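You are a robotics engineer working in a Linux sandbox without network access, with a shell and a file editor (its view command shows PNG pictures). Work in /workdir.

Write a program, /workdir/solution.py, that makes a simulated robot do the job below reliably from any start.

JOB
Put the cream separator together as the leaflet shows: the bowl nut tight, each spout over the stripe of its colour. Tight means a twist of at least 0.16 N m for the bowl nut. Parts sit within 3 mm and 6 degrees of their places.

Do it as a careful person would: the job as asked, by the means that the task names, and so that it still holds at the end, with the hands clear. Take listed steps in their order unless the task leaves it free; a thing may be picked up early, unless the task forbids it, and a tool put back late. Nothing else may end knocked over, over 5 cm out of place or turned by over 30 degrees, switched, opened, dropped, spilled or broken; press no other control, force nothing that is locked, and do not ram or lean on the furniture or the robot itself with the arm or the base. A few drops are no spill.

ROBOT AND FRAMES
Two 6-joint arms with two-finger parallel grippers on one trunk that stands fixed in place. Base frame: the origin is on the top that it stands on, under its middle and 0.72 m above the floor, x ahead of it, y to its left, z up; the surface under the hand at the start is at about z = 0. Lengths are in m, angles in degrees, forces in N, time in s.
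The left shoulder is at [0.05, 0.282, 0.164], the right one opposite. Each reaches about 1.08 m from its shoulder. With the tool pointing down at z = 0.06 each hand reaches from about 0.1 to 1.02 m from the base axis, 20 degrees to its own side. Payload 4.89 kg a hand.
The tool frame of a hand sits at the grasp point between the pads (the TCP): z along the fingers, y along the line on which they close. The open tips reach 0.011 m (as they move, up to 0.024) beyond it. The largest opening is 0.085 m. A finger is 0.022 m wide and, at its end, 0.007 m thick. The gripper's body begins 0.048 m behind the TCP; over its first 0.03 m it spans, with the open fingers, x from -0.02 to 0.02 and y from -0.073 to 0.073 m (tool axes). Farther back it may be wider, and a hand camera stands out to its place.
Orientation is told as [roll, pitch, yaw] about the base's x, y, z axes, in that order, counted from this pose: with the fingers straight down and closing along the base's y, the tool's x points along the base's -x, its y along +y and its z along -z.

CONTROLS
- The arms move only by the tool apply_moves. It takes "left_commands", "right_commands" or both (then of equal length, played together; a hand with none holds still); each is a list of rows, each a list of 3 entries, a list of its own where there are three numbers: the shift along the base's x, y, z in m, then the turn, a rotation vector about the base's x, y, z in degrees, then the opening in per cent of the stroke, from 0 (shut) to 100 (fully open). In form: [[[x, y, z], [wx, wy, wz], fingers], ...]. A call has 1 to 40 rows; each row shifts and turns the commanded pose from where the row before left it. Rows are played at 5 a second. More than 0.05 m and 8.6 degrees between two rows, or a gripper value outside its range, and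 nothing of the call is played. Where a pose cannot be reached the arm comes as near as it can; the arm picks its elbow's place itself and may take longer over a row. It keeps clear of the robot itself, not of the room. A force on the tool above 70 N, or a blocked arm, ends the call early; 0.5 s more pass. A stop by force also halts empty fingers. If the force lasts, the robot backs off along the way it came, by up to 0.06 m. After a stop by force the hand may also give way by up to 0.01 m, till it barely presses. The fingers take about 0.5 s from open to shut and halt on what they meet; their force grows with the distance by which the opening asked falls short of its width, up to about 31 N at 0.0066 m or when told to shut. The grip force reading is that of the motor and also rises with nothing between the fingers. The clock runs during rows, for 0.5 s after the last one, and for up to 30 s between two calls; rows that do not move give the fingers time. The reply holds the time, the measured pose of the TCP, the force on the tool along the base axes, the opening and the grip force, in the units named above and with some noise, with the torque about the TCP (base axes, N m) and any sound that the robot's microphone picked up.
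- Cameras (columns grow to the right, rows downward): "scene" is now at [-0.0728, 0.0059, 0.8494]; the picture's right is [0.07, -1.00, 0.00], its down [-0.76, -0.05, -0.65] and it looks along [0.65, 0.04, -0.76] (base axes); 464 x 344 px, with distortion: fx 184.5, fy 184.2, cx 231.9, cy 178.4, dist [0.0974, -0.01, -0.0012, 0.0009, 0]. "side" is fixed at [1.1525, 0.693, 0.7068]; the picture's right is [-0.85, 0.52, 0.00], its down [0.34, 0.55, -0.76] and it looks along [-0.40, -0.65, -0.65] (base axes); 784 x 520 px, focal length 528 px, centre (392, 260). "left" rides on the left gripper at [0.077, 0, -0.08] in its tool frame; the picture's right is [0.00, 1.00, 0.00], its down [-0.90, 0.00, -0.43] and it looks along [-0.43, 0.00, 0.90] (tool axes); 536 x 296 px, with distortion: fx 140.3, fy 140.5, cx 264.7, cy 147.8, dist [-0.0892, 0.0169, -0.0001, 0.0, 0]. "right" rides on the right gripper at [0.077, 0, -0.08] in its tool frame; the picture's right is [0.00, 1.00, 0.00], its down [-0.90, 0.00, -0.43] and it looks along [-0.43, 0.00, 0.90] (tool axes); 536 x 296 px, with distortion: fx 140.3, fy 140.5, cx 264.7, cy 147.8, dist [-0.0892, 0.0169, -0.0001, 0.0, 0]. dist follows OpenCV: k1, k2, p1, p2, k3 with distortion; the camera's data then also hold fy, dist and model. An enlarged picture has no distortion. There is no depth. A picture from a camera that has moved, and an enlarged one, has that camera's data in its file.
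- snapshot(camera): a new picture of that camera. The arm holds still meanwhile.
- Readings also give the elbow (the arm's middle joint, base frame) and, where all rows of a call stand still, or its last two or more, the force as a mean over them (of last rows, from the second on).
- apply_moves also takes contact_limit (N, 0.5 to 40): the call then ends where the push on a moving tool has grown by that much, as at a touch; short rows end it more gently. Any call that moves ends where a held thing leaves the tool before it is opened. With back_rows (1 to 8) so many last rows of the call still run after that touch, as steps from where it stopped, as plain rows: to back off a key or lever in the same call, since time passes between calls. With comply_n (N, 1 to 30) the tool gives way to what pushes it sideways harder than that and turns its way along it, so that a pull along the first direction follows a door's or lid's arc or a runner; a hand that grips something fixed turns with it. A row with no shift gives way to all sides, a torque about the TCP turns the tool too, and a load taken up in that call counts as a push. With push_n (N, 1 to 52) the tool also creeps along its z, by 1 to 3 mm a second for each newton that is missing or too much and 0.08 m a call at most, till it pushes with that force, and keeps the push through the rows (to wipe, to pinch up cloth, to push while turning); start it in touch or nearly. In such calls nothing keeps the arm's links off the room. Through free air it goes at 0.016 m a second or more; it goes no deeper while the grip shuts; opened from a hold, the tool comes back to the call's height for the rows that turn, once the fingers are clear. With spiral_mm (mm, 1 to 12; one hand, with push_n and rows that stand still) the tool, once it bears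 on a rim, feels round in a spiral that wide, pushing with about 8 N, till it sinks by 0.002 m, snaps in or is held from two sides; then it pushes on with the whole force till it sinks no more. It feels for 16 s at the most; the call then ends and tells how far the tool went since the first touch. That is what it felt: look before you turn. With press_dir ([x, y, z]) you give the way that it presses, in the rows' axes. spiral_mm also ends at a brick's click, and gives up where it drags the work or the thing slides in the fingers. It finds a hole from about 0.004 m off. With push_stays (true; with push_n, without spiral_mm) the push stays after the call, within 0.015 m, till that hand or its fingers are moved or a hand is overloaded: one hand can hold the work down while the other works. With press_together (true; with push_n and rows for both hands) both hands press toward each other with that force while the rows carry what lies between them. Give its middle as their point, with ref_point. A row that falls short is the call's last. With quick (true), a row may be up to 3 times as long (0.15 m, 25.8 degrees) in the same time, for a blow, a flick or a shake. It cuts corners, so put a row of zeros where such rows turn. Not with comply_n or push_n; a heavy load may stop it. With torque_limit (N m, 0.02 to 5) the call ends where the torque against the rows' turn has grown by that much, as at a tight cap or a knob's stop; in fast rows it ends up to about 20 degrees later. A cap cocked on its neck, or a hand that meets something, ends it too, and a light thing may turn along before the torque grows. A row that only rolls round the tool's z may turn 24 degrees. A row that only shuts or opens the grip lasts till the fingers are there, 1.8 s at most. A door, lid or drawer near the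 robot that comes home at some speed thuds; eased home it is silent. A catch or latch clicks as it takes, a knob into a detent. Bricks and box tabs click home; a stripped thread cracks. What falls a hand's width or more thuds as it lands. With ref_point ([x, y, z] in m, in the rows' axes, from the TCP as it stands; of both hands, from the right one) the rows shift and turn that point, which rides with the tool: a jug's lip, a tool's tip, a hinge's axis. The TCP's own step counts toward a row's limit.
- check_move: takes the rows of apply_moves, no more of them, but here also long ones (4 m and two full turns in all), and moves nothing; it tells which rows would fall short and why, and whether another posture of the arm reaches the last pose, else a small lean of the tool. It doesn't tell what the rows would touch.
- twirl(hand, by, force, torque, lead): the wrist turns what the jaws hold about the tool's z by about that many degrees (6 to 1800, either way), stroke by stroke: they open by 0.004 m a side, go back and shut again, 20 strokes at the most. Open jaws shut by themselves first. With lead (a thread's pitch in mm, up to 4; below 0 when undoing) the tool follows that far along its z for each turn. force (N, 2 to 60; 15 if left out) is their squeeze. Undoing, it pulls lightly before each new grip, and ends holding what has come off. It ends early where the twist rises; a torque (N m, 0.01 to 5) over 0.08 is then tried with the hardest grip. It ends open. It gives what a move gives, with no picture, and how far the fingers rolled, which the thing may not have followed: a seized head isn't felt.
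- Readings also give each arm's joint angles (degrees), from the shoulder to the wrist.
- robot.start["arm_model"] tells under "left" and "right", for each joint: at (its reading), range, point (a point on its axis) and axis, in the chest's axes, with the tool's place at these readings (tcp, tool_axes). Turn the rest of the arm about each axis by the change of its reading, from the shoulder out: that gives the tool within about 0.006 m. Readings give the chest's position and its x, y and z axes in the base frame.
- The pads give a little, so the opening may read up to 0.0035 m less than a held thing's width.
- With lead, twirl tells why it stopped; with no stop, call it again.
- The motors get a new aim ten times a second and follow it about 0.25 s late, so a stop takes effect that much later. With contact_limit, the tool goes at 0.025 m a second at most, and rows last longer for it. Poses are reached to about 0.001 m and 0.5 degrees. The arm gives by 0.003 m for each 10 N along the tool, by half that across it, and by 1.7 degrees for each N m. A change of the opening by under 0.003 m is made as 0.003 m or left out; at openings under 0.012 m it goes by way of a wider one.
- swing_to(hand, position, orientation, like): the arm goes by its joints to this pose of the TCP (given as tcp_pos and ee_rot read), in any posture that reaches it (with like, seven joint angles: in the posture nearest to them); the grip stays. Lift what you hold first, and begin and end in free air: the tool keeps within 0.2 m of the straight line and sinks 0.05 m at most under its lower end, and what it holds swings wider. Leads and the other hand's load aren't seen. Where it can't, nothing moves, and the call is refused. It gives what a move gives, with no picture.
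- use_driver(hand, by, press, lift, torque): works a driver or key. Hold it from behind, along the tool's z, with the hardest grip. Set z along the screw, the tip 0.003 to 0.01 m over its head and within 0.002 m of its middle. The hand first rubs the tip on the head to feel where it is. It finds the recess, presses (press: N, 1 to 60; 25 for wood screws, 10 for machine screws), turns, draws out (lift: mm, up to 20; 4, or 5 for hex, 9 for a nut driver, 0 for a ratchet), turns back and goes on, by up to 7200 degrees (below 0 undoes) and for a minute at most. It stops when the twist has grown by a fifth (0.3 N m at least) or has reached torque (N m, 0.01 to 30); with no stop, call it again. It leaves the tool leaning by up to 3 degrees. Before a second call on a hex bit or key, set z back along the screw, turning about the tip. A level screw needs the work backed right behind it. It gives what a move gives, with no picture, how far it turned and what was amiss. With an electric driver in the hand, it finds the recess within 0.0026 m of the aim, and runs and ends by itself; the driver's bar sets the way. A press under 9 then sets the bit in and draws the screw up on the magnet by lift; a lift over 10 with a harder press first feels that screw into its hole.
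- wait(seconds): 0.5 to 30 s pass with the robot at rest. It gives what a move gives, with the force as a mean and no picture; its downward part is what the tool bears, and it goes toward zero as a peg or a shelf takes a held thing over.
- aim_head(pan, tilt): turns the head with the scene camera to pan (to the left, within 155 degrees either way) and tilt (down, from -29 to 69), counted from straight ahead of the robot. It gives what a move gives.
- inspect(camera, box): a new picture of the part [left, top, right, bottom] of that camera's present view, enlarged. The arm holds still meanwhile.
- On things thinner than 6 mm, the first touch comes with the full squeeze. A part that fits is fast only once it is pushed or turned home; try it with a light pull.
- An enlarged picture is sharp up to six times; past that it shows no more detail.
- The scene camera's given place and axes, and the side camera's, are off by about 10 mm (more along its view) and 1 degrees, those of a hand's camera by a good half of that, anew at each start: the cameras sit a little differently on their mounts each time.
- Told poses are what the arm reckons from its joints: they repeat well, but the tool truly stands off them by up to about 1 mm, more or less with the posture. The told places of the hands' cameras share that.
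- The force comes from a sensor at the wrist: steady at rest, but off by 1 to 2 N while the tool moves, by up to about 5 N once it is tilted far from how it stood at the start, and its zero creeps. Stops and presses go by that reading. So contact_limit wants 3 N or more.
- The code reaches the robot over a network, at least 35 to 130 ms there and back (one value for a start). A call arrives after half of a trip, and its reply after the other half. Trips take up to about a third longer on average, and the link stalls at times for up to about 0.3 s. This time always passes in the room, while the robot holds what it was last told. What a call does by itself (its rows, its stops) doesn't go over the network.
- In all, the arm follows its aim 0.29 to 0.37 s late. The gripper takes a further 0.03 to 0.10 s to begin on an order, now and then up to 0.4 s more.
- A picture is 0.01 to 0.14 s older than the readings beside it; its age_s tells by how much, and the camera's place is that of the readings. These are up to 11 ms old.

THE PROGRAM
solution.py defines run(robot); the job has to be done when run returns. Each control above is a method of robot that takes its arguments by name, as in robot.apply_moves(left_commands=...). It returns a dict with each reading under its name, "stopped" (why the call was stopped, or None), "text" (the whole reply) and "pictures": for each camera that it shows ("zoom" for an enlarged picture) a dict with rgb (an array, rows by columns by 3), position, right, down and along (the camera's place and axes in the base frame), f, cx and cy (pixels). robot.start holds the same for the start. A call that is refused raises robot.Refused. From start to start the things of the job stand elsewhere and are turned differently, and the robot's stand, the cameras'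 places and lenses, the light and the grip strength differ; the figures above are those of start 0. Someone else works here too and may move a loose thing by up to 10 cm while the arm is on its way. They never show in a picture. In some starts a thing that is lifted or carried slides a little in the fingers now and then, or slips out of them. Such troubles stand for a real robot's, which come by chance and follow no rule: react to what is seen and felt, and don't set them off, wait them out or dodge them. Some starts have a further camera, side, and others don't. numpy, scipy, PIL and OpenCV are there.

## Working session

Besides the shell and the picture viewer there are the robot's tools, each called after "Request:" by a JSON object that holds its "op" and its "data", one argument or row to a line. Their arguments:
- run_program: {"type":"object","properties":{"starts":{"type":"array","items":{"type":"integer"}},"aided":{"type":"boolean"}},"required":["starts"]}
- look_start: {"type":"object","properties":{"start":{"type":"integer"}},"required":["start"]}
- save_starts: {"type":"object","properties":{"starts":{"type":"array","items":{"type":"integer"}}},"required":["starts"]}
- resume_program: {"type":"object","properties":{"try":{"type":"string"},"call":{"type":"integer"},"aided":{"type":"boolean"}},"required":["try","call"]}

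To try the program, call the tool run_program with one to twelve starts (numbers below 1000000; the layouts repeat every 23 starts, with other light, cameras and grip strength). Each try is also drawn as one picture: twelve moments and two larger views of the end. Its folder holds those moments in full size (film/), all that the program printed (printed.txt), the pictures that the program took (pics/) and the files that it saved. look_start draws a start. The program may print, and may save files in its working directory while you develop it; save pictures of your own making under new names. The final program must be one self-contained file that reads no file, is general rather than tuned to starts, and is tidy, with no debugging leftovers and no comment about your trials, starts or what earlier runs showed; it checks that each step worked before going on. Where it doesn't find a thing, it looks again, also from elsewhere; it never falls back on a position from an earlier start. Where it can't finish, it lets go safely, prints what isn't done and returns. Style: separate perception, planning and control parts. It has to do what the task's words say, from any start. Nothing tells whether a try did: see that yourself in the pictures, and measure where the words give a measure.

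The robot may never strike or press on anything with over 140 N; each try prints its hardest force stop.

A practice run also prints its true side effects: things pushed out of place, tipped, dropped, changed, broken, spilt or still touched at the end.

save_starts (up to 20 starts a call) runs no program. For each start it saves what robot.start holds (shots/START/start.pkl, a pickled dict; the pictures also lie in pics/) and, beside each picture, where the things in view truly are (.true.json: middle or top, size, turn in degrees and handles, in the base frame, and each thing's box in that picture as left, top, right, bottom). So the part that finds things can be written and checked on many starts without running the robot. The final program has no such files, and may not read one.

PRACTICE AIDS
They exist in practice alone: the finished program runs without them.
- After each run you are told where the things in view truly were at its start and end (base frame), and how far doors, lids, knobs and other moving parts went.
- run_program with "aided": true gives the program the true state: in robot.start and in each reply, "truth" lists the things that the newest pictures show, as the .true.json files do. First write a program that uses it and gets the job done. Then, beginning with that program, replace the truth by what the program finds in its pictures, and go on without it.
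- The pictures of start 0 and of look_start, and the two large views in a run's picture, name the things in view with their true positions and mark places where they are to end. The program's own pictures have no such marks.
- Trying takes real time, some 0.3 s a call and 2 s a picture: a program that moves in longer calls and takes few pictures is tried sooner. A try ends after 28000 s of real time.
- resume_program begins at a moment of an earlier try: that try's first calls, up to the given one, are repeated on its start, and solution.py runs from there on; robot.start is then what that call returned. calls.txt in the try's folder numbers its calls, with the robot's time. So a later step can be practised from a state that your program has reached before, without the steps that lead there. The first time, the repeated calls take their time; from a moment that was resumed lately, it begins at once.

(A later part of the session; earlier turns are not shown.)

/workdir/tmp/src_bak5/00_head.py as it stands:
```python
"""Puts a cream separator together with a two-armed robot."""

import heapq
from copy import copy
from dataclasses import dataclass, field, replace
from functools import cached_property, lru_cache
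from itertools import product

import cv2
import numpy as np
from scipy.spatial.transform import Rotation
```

```bash
cd /workdir; wc -l src/*; ls runs | tail -30
```

```text
    12 src/00_head.py
   249 src/10_geometry.py
    75 src/20_parts.py
   148 src/25_job.py
   151 src/30_vision.py
   119 src/35_fit.py
   380 src/40_scene.py
    90 src/50_arm.py
   127 src/55_room.py
   269 src/60_plan.py
   145 src/70_hand.py
   220 src/75_crew.py
   260 src/80_fitter.py
    91 src/90_job.py
  2336 total
024_start50
024_start53
024_start54
024_start55
024_start56
024_start57
024_start59
024_start61
025_start48
025_start49
025_start50
025_start55
025_start59
025_start63
026_start58
027_start48
027_start69
027_start70
027_start73
027_start74
027_start76
027_start77
027_start78
027_start79
027_start80
027_start83
027_start87
028_start69
029_start69
030_start69
```

```bash
cd /workdir; cat src/00_head.py src/10_geometry.py src/20_parts.py src/25_job.py
```

```text
"""Puts a cream separator together with a two-armed robot."""

import heapq
from contextlib import suppress
from copy import copy
from dataclasses import dataclass, field, replace
from functools import cached_property, lru_cache
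from itertools import product

import cv2
import numpy as np
from scipy.spatial.transform import Rotation
# --------------------------------------------------------------------------- geometry

MM = 0.001
UP = np.array([0.0, 0.0, 1.0])
DOWN = np.diag([-1.0, 1.0, -1.0])


def unit(v):
    return v / np.linalg.norm(v, axis=-1, keepdims=True)


def turn(axis, degrees):
    return Rotation.from_euler(axis, degrees, degrees=True).as_matrix()


def spin(vector):
    """The rotation matrix of a rotation vector in radians."""
    return Rotation.from_rotvec(vector).as_matrix()


def between(a, b):
    """The shortest rotation that takes direction a to direction b."""
    return Rotation.align_vectors([b], [a])[0].as_matrix()


def angle(a, b):
    return float(np.degrees(np.arccos(np.clip(unit(a) @ unit(b), -1, 1))))


def wrap(degrees):
    return (degrees + 180) % 360 - 180


def heading(v):
    return float(np.degrees(np.arctan2(v[1], v[0])))


def level(degrees):
    """The level unit vector with that heading."""
    return np.array([np.cos(np.radians(degrees)), np.sin(np.radians(degrees)), 0.0])


def gap(a, b):
    """The distance between two points as seen from above."""
    return float(np.hypot(a[0] - b[0], a[1] - b[1]))


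def tool_axes(yaw, pitch=0.0, roll=0.0):
    """The axes of a tool that points down. A pitch above 0 leans the fingers away from the camera."""
    return turn("z", yaw) @ spin(np.radians([roll, -pitch, 0])) @ DOWN


def tool_angles(R):
    """The yaw, pitch and roll that tool_axes takes to these axes."""
    _, _, z, w = Rotation.from_matrix(R @ DOWN).as_quat()
    yaw = wrap(2 * np.degrees(np.arctan2(z, w)))
    lean = Rotation.from_matrix(turn("z", -yaw) @ R @ DOWN).as_rotvec(degrees=True)
    return np.array([yaw, -lean[1], lean[0]])


def drum(bottom, radius, height):
    """Points on the two rims of an upright cylinder."""
    rim = np.array([level(degrees) for degrees in range(0, 360, 20)]) * radius + bottom
    return np.vstack([rim, rim + UP * height])


class Pose:
    """A place p and the axes R (as columns) of a frame."""

    def __init__(self, p=(0, 0, 0), R=None):
        self.p = np.array(p, float)
        self.R = np.eye(3) if R is None else np.array(R, float)

    def __mul__(self, other):
        return Pose(self.p + self.R @ other.p, self.R @ other.R)

    def inverse(self):
        return Pose(-self.R.T @ self.p, self.R.T)

    def out(self, points):
        return np.asarray(points) @ self.R.T + self.p

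    def into(self, points):
        return (np.asarray(points) - self.p) @ self.R

    def shifted(self, shift):
        return Pose(self.p + shift, self.R)

    def raised(self, height):
        return self.shifted(UP * height)

    def apart(self, other):
        """How far two poses differ: their distance, and that of a turn on a lever of 50 mm."""
        return np.linalg.norm(self.p - other.p) + 0.05 * Rotation.from_matrix(self.R.T @ other.R).magnitude()

    @property
    def axis(self):
        return self.R[:, 2]

    @property
    def tilt(self):
        return angle(self.axis, UP)

    @property
    def yaw(self):
        return heading(self.R[:, 0])


class Lathe:
    """A turned solid. Its outline is (radius, height) in mm, counter-clockwise; a third entry 0
    marks a corner that shows only as an outline."""

    def __init__(self, outline):
        self.corners = np.array([c[:2] for c in outline], float) * MM
        self.sharp = np.array([len(c) == 2 and c[0] > 0 for c in outline])
        self.sides = np.roll(self.corners, -1, axis=0) - self.corners
        self.normals = unit(self.sides)[:, ::-1] * [1, -1]
        self.real = self.corners[:, 0] + np.roll(self.corners[:, 0], -1) > 0

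    @staticmethod
    def _round(rz, phi):
        rz = np.broadcast_to(rz, (len(phi), 2))
        return np.column_stack([rz[:, 0] * np.cos(phi), rz[:, 0] * np.sin(phi), rz[:, 1]])

    def edges(self, eye, spacing):
        """Points on the rims and on the outline as seen from eye, with tangents and normals."""
        found = []
        for k in np.flatnonzero(self.corners[:, 0] > 0):
            count = max(10, int(2 * np.pi * self.corners[k, 0] / spacing))
            phi = (np.arange(count) + 0.37 * k) * 2 * np.pi / count
            if not self.sharp[k]:
                rays = eye - self._round(self.corners[k], phi)
                phi = phi[np.prod([(self._round(self.normals[j], phi) * rays).sum(1) for j in (k - 1, k)], axis=0) < 0]
            found.append((self._round(self.corners[k], phi), self._round((1, 0), phi + np.pi / 2),
                          self._round(unit(self.normals[k] + self.normals[k - 1]), phi)))
        for k in np.flatnonzero(self.real):
            corner, side, normal = self.corners[k], self.sides[k], self.normals[k]
            count = int(np.linalg.norm(side) / spacing)
            reach = normal[0] * np.hypot(eye[0], eye[1])
            need = normal[0] * corner[0] - normal[1] * (eye[2] - corner[1])
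            if count and abs(need) < abs(reach):
                along = corner + side * (np.arange(count)[:, None] + 0.5) / count
                for sign in (-1, 1):
                    phi = np.full(count, np.arctan2(eye[1], eye[0]) + sign * np.arccos(need / reach))
                    found.append((self._round(along, phi), self._round(unit(side), phi), self._round(normal, phi)))
        return [np.vstack(column) for column in zip(*found)]

    def surface(self, spacing):
        """Points spread evenly over the surface, with their normals."""
        found = []
        for k in np.flatnonzero(self.real):
            rows = max(1, round(np.linalg.norm(self.sides[k]) / spacing))
            for row in range(rows):
                rz = self.corners[k] + self.sides[k] * (row + 0.5) / rows
                count = max(4, int(2 * np.pi * rz[0] / spacing))
                phi = (np.arange(count) + 0.37 * row) * 2 * np.pi / count
                found.append((self._round(rz, phi), self._round(self.normals[k], phi)))
        return [np.vstack(column) for column in zip(*found)]

    def hides(self, points, eye):
        """Whether the solid lies between each point and the eye."""
        ray = eye - points
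        (r0, z0), (dr, dz) = self.corners[self.real].T, self.sides[self.real].T
        dz = np.where(np.abs(dz) < 1e-6, 1e-6, dz)
        share0, share1 = (points[:, 2:] - z0) / dz, ray[:, 2:] / dz
        wide0, wide1 = r0 + dr * share0, dr * share1
        a = (ray[:, :2] ** 2).sum(1, keepdims=True) - wide1 ** 2
        b = (ray[:, :2] * points[:, :2]).sum(1, keepdims=True) - wide0 * wide1
        c = (points[:, :2] ** 2).sum(1, keepdims=True) - wide0 ** 2
        hidden = np.zeros(len(points), bool)
        with np.errstate(invalid="ignore", divide="ignore"):
            root = np.sqrt(b * b - a * c)
            for t in ((-b - root) / a, (-b + root) / a):
                share = share0 + t * share1
                hidden |= ((t > 0) & (t < 1) & (share >= 0) & (share <= 1)).any(1)
        return hidden

    def distance(self, points):
        """How far the points lie outside the solid; below 0 within it."""
        rz = np.column_stack([np.hypot(points[:, 0], points[:, 1]), points[:, 2]])[:, None] - self.corners
        share = np.clip((rz * self.sides).sum(2) / (self.sides ** 2).sum(1), 0, 1)
        far = np.linalg.norm(rz - share[..., None] * self.sides, axis=2)[:, self.real].min(1)
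        dr, dz = self.sides.T
        crossed = ((rz[..., 1] > 0) != (rz[..., 1] > dz)) & ((rz[..., 0] * dz - rz[..., 1] * dr) * dz < 0)
        return np.where(crossed.sum(1) % 2, -far, far)


class Block:
    """A box between two corners, given in m."""

    def __init__(self, low, high):
        self.low, self.high = np.array(low, float), np.array(high, float)

    @property
    def corners(self):
        return np.array(list(product(*zip(self.low, self.high))))

    def _grid(self, spacing):
        """Points all over the box, and for each the faces that it lies on (-1, 0 or 1 along each axis)."""
        counts = np.ceil((self.high - self.low) / spacing).astype(int)
        index = np.indices(counts + 1).reshape(3, -1).T
        return self.low + (self.high - self.low) * index / counts, (index == counts) * 1.0 - (index == 0)

    def edges(self, eye, spacing):
        points, faces = self._grid(spacing)
        on = np.abs(faces).sum(1) == 2
        return points[on], 1 - np.abs(faces[on]), unit(faces[on])

    def surface(self, spacing):
        points, faces = self._grid(spacing)
        on = faces.any(1)
        return points[on], unit(faces[on])

    def hides(self, points, eye):
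        ray = eye - points
        t = (np.array([self.low, self.high])[:, None] - points) / np.where(ray == 0, 1e-9, ray)
        enter, leave = t.min(0).max(1), t.max(0).min(1)
        return (enter < leave) & (leave > 0) & (enter < 1)

    def distance(self, points):
        beyond = np.maximum(self.low - points, points - self.high)
        return np.linalg.norm(np.maximum(beyond, 0), axis=1) + np.minimum(beyond.max(1), 0)


class Shape:
    """A rigid body made of solids, each given alone or as (solid, its pose in the body)."""

    def __init__(self, *pieces, spacing=0.004):
        self.pieces = [piece if isinstance(piece, tuple) else (piece, Pose()) for piece in pieces]
        skins = [(place, *solid.surface(spacing)) for solid, place in self.pieces]
        self.skin = np.vstack([place.out(points) for place, points, _ in skins])
        self.normals = np.vstack([normals @ place.R.T for place, _, normals in skins])
        self.bounds = Block(self.skin.min(0) - spacing / 2, self.skin.max(0) + spacing / 2)
        self.middle = (self.bounds.low + self.bounds.high) / 2
        self.radius = np.linalg.norm(self.skin - self.middle, axis=1).max() + spacing

    @cached_property
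    def parts(self):
        return [Shape(piece) for piece in self.pieces]

    def distance(self, points):
        return np.min([solid.distance(place.into(points)) for solid, place in self.pieces], axis=0)

    def lying(self, spot, direction, tilt):
        """The pose in which a turned body leans in a direction, with its middle over a spot of level ground."""
        R = turn("z", direction) @ turn("y", tilt)
        radii, heights = np.vstack([solid.corners for solid, _ in self.pieces]).T
        sunk = (radii * np.sin(np.radians(tilt)) - heights * R[2, 2]).max()
        return Pose(spot - R @ self.middle * [1, 1, 0] + UP * sunk, R)
# --------------------------------------------------------------------------- models: the gripper and the parts

STROKE = 0.0853


def finger_reach(width):
    """How far the finger tips stand out beyond the TCP at an opening."""
    return float(min(0.0241, np.sqrt(0.05715 ** 2 - (width / 2 - 0.0052) ** 2) - 0.0321))


def finger_blocks(width, grown=0.0):
    """Boxes in the tool frame that cover the fingers and the palm; the two pads come first."""
    tip, half = finger_reach(width), width / 2
    one = [((-0.011, half, tip - 0.038), (0.011, half + 0.0075, tip)),
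           ((-0.009, half + 0.002, tip - 0.04), (0.009, half + 0.014, tip - 0.013)),
           ((-0.02, half, tip - 0.055), (0.02, half + 0.018, tip - 0.037)),
           ((-0.014, half + 0.018, tip - 0.055), (0.014, half + 0.033, tip - 0.037)),
           ((-0.02, min(half, 0.014), -0.095), (0.02, min(half + 0.055, 0.074), tip - 0.052))]
    boxes = [box for lo, hi in one for box in ((lo, hi), ((lo[0], -hi[1], lo[2]), (hi[0], -lo[1], hi[2])))]
    boxes.append(((-0.022, -0.045, -0.08), (0.022, 0.045, -0.048)))
    return [Block(np.array(lo) - grown, np.array(hi) + grown) for lo, hi in boxes]


HOUSING = [Block((-0.034, -0.034, -0.125), (0.034, 0.034, -0.082)),
           Block((0.064, -0.018, -0.12), (0.102, 0.018, -0.078)),
           Block((0.034, -0.01, -0.132), (0.07, 0.01, -0.105)),
           Block((-0.058, -0.022, -0.125), (-0.034, 0.022, -0.073))]


def spout(height):
    """The outlet tube of a spout; it points along the part's x."""
    return Lathe([(0, 0), (9.4, 0, 0), (9.4, 70), (6.4, 70), (6.4, 60, 0), (0, 60)]), Pose(
        (0.0475, 0, height * MM), turn("y", 90))


def post(radius, height):
    return Lathe([(0, 0), (radius, 0), (radius, height), (0, height)])


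BASE = Shape(Lathe([(0, 0), (70, 0), (70, 10), (62.3, 13.8, 0), (62, 58, 0), (57.5, 66.5, 0), (54, 70.2),
                    (44.4, 70.2, 0), (44.4, 73, 0), (42, 76.3), (4.5, 76.3, 0), (4.5, 85.7, 0), (2.5, 89.7, 0),
                    (0, 90.5)]))
FOOT = Shape(Lathe([(0, 0), (15, 0, 0), (15, 10, 0), (36, 11), (36, 15.6), (29, 15.6, 0), (29, 17.7), (27, 19.7),
                    (5.8, 19.7, 0), (5.8, 80.7), (6, 93, 0), (5, 96), (0, 96)]))
RING = Shape(Lathe([(30, 0), (35.5, 0), (35.5, 4.8), (30, 4.8)]), spacing=0.003)
DISTRIBUTOR = Shape(Lathe([(6.5, 0, 0), (26, 0), (26, 2), (16.3, 15), (11, 15, 0), (11, 52, 0), (9, 58), (6.5, 58)]))
DISC = Shape(Lathe([(11.6, 16.5), (11.6, 14.5, 0), (26, 0, 0), (29, 0), (29, 2), (16.5, 16.5)]))
TOP_CONE = Shape(Lathe([(26, 0, 0), (29, 0), (29, 2), (16.5, 16.5), (14.8, 16.5, 0), (14.8, 27), (11.6, 27),
                        (11.6, 14.5, 0)]))
HOOD = Shape(Lathe([(33, 0, 0), (35.5, 0), (35.5, 34.5), (19.5, 51.5), (19.5, 62.7), (18.5, 63.7), (6.8, 63.7),
                    (6.8, 60, 0), (17, 60, 0), (17, 50, 0), (33, 33, 0)]))
NUT = Shape(Lathe([(6.3, 0), (14.7, 0), (14.7, 13.2), (6.3, 13.2)]), spacing=0.003)
MILK_SPOUT = Shape(Lathe([(44.7, 0, 0), (48.6, 0), (48.6, 86.3), (44.7, 86.3), (44.7, 64, 0), (40, 64, 0), (24.3, 83),
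                          (24.3, 80, 0), (40, 61, 0), (44.7, 61, 0)]), spout(73))
CREAM_SPOUT = Shape(Lathe([(44, 0, 0), (44, 6.4, 0), (48.6, 6.4), (48.6, 34), (44.9, 34), (44.9, 10, 0), (38, 10, 0),
                           (20, 21), (20, 18, 0), (38, 7, 0), (41, 7, 0), (41, 0, 0)]), spout(20))
CHAMBER = Shape(Lathe([(0, 0), (44, 0, 0), (44, 6.6, 0), (48.5, 6.6), (48.5, 44.6), (44.8, 44.6), (44.8, 10.6), (0, 10.6)]))
FLOAT = Shape(Lathe([(0, 0), (39, 0), (39, 10.7), (8, 13.4), (8, 26.5), (5.9, 28.4), (0, 28.4)]))
TANK = Shape(Lathe([(0, 0), (44, 0, 0), (44, 7, 0), (52, 7, 0), (75, 25, 0), (88, 45, 0), (92.1, 80.5), (88.8, 80.5),
                    (85, 47, 0), (72, 27, 0), (48.5, 10.3), (11.8, 10.3, 0), (11.8, 32.5), (8, 32.5), (5.6, 28, 0),
                    (5.6, 10.2, 0), (0, 10.2)]), spacing=0.005)
STOPPER = Shape(Lathe([(0, 0), (3, 0), (5, 5, 0), (5, 60, 0), (0, 60)]),
                Lathe([(0, 60), (6.5, 60), (11, 65, 0), (11, 80, 0), (8, 83), (0, 83)]), spacing=0.003)
PLANK = Block((-0.146, -0.429, -0.01), (0.24, 0.445, 0))
DRYING_BOARD = Shape(PLANK, spacing=0.1)
HOLDER = Shape(Lathe([(5.9, 0, 0), (24, 0), (24, 28.2), (5.9, 28.2)]))
PEG = Shape(post(13, 28))
RAILS = Shape(Block((-0.04, -0.024, 0), (0.04, -0.016, 0.012)), Block((-0.04, 0.016, 0), (0.04, 0.024, 0.012)))
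LEAFLET = Shape(Block((-0.003, -0.211, 0), (0, 0.211, 0.3)), spacing=0.012)
LEAFLET_ROOM = Shape(Block((-0.008, -0.216, 0), (0.005, 0.216, 0.305)), spacing=0.1)
DASHER = Shape(Lathe([(0, 135), (28, 135, 0), (28, 137), (15, 137, 0), (15, 158.5), (4, 158.5), (4, 137, 0), (0, 137)]))
DASHER_BLADES = Shape(post(58, 143), spacing=0.02)
OPEN_HAND = Shape(*finger_blocks(STROKE), *HOUSING, spacing=0.03)
TURNING_HAND = Shape(Lathe([(0, -160), (106, -160), (106, -76), (78, -76), (78, -28), (58, -28), (58, -13), (36, -13),
                            (36, 24), (0, 24)]), spacing=0.02)
# --------------------------------------------------------------------------- models: how parts are held and where they go

BOARD = 0.010
TIP_FLOOR = -0.0025
KNOB = 0.0725
STOPPER_BALANCE = 0.055
THREAD_LEAD = 0.00175
NUT_RUN = 0.011


@dataclass(frozen=True)
class Grip:
    """A way to hold a part. The pads close to a width round a point at some height in the part: on its axis,
    or on its wall at a radius. That point lies some depth behind their tips and aside from their middle.
    The part may be let go up to some drop over its place, and lean by some slack in degrees.
    A grip that is wider than its opening spreads the fingers in a hole."""
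    height: float
    depth: float
    width: float
    opening: float
    pitches: tuple
    radius: float = 0.0
    aside: float = 0.0
    drop: float = 0.0
    slack: float = 1.0
    fits: bool = True

    @property
    def spreads(self):
        return self.width > self.opening

    @property
    def squeeze(self):
        return 0.016 if self.spreads else max(0.0, self.width - 0.012)

    def point(self, pitch):
        """The held point in the tool's frame."""
        return np.array([np.sign(pitch) * self.aside, 0, finger_reach(self.width) - self.depth])

    def tool(self, azimuth, pitch, wall=1):
        """The tool's pose in the part's frame."""
        R = tool_axes(azimuth, pitch)
        return Pose(UP * self.height + R[:, 1] * wall * self.radius - R @ self.point(pitch), R)


def either(*pitches):
    return tuple(signed for pitch in pitches for signed in dict.fromkeys((pitch, -pitch)))


def wall_grip(rim, depth=0.010):
    return Grip(rim, depth, 0.005, 0.016, (-20, -10, 20, 10, -30, 30, 0), radius=0.0467)


def righting_grip(height, depth, width, pitches):
    return Grip(height, depth, width, min(width + 0.014, STROKE), either(*pitches), drop=0.016, fits=False)


RIM_GRIPS = (Grip(0.001, 0.005, 0.058, 0.070, either(0, 10, 20, 30), drop=0.024),
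             Grip(0.001, 0.005, 0.058, 0.070, either(42, 50), aside=0.005, drop=0.024),
             Grip(0.001, 0.006, 0.058, 0.070, (180, *either(165, 150)), drop=0.016, fits=False))
SIDE_GRIP = Grip(0.001, 0.009, 0.058, 0.072, (90,))


@dataclass(eq=False)
class Kind:
    """A kind of thing: its shape, its colour as log(red / green) and log(blue / green), and its grips.
    It waits with its bottom at some height, maybe on a perch. It may fall over and lie at some tilts, and
    tips upright by itself from some leans."""
    name: str
    shape: Shape
    hue: tuple
    grips: tuple = ()
    count: int = 1
    height: float = BOARD
    perch: Shape = None
    has_tube: bool = False
    falls: tuple = ()
    leans: tuple = ()

    @property
    def body(self):
        return self.shape.parts[0] if self.has_tube else self.shape


STEEL, BRASS = (0.09, -0.10), (0.33, -0.53)
base = Kind("stand", BASE, (0.43, -0.14))
foot = Kind("bowl foot", FOOT, STEEL, falls=(111,), leans=(20,),
            grips=(Grip(0.070, 0.016, 0.012, 0.040, either(0, 10, 20, 30)), righting_grip(0.046, 0.01, 0.012, (60, 75, 90))))
ring = Kind("rubber ring", RING, (0.68, -0.23), height=0.022, perch=RAILS, grips=(
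    Grip(-0.0015, 0, 0.0055, 0.015, (-48,), radius=0.03275, aside=0.011, drop=0.012, slack=4),
    Grip(0.0003, 0, 0.0055, 0.015, (-48, -43), radius=0.03275, aside=0.011, slack=4, fits=False)))
distributor = Kind("distributor", DISTRIBUTOR, BRASS, falls=(107,), leans=(20, 35), grips=(
    Grip(0.042, 0.016, 0.022, 0.045, either(0, 10, 20, 30)), righting_grip(0.039, 0.006, 0.022, (60, 75, 90, 107))))
disc = Kind("cone disc", DISC, STEEL, count=8, height=0.022, perch=PEG, falls=(180,),
            grips=(*RIM_GRIPS, Grip(0.0123, 0, 0.006, 0, either(45, 32), aside=0.011, drop=0.012, fits=False)))
top_cone = Kind("green top cone", TOP_CONE, (-0.25, -0.34), height=0.022, perch=PEG, falls=(120, 180),
                grips=(Grip(0.0225, 0.004, 0.0296, 0.045, either(0, 10, 18)), *RIM_GRIPS))
hood = Kind("bowl hood", HOOD, STEEL, falls=(90, 119), leans=(20, 35), grips=(
    Grip(0.0595, 0.005, 0.0387, 0.055, either(0, 10, 20)), Grip(0.026, 0.007, 0.0707, STROKE, either(20, 30)),
    righting_grip(0.024, 0.012, 0.0707, (50, 70, 90))))
nut = Kind("bowl nut", NUT, BRASS, falls=(90,), leans=(25, 45), grips=(
    Grip(0.007, 0.005, 0.0294, 0.045, (0,)), Grip(0.009, 0.004, 0.0294, 0.045, either(12, 24), aside=0.003, fits=False),
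    righting_grip(0.0066, 0.005, 0.0294, (55, 75, 90, 110))))
milk_spout = Kind("blue spout", MILK_SPOUT, (-0.15, 0.11), (wall_grip(0.0863, 0.0085),), has_tube=True)
cream_spout = Kind("yellow spout", CREAM_SPOUT, (0.22, -0.67), (wall_grip(0.034),), has_tube=True)
chamber = Kind("float chamber", CHAMBER, STEEL, (wall_grip(0.0446),))
tin_float = Kind("float", FLOAT, STEEL, (Grip(0.022, 0.004, 0.016, 0.032, either(0, 10, 20, 28), aside=0.003),
                                         Grip(0.0225, 0.004, 0.016, 0.032, either(42), aside=0.006)))
tank = Kind("milk tank", TANK, (0.06, -0.05), (Grip(0.023, 0.008, 0.0239, 0.040, (0, 10, -10, -18)),
                                               Grip(0.023, 0.008, 0.0239, 0.040, (18,), fits=False)))
stopper = Kind("stopper", STOPPER, STEEL,
               (Grip(KNOB, 0.0055, 0.022, 0.040, either(45, 55, 35, 65, 20), aside=-0.005, slack=2.5),
                Grip(KNOB, 0.0055, 0.022, 0.036, either(90, 75, 105), fits=False),
                Grip(0.044, 0.003, 0.010, 0.024, either(90, 70, 110), fits=False)), falls=(84,))
holder = Kind("stopper's holder", HOLDER, (0.22, -0.14))
dasher = Kind("dasher", DASHER, (0.19, -0.12), height=0.0)
ON_BOARD = (foot, ring, distributor, disc, top_cone, hood, nut, milk_spout, cream_spout, chamber, tin_float, tank, holder)
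HOOD_HOLD = Grip(0.0175, 0.008, 0.0707, STROKE, (75, 77))


@dataclass
class Step:
    """A step of the leaflet. The part goes onto another one; its bottom meets that one's mouth on its way
    down to the seat (both counted from the stand's bottom). A screwed part is turned on by some degrees.
    A step is blind if the hand's camera does not see the mouth well while the part is held. A seated part may seem
    too high or off centre by some doubt."""
    kind: Kind
    onto: Kind
    mouth: float
    seat: float
    screw: float = 0.0
    blind: bool = False
    doubt: float = 0.003


STEPS = (Step(foot, base, 0.0905, 0.0761),
         Step(ring, foot, 0.101, 0.0917, doubt=0.005),
         Step(distributor, foot, 0.1721, 0.0957, doubt=0.002),
         *(Step(disc, distributor, 0.1721, 0.098 + 0.00315 * k, doubt=0.002) for k in range(disc.count)),
         Step(top_cone, distributor, 0.1721, 0.1227, doubt=0.002),
         Step(hood, foot, 0.1721, 0.0975, blind=True),
         Step(nut, foot, 0.174, 0.172, screw=150),
         Step(milk_spout, base, 0.0783, 0.070),
         Step(cream_spout, milk_spout, 0.1563, 0.1502, blind=True),
         Step(chamber, cream_spout, 0.1842, 0.178, blind=True),
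         Step(tin_float, chamber, 0.1984, 0.1877, doubt=0.002),
         Step(tank, chamber, 0.2226, 0.2159, blind=True),
         Step(stopper, tank, 0.2484, 0.2261, blind=True))
```

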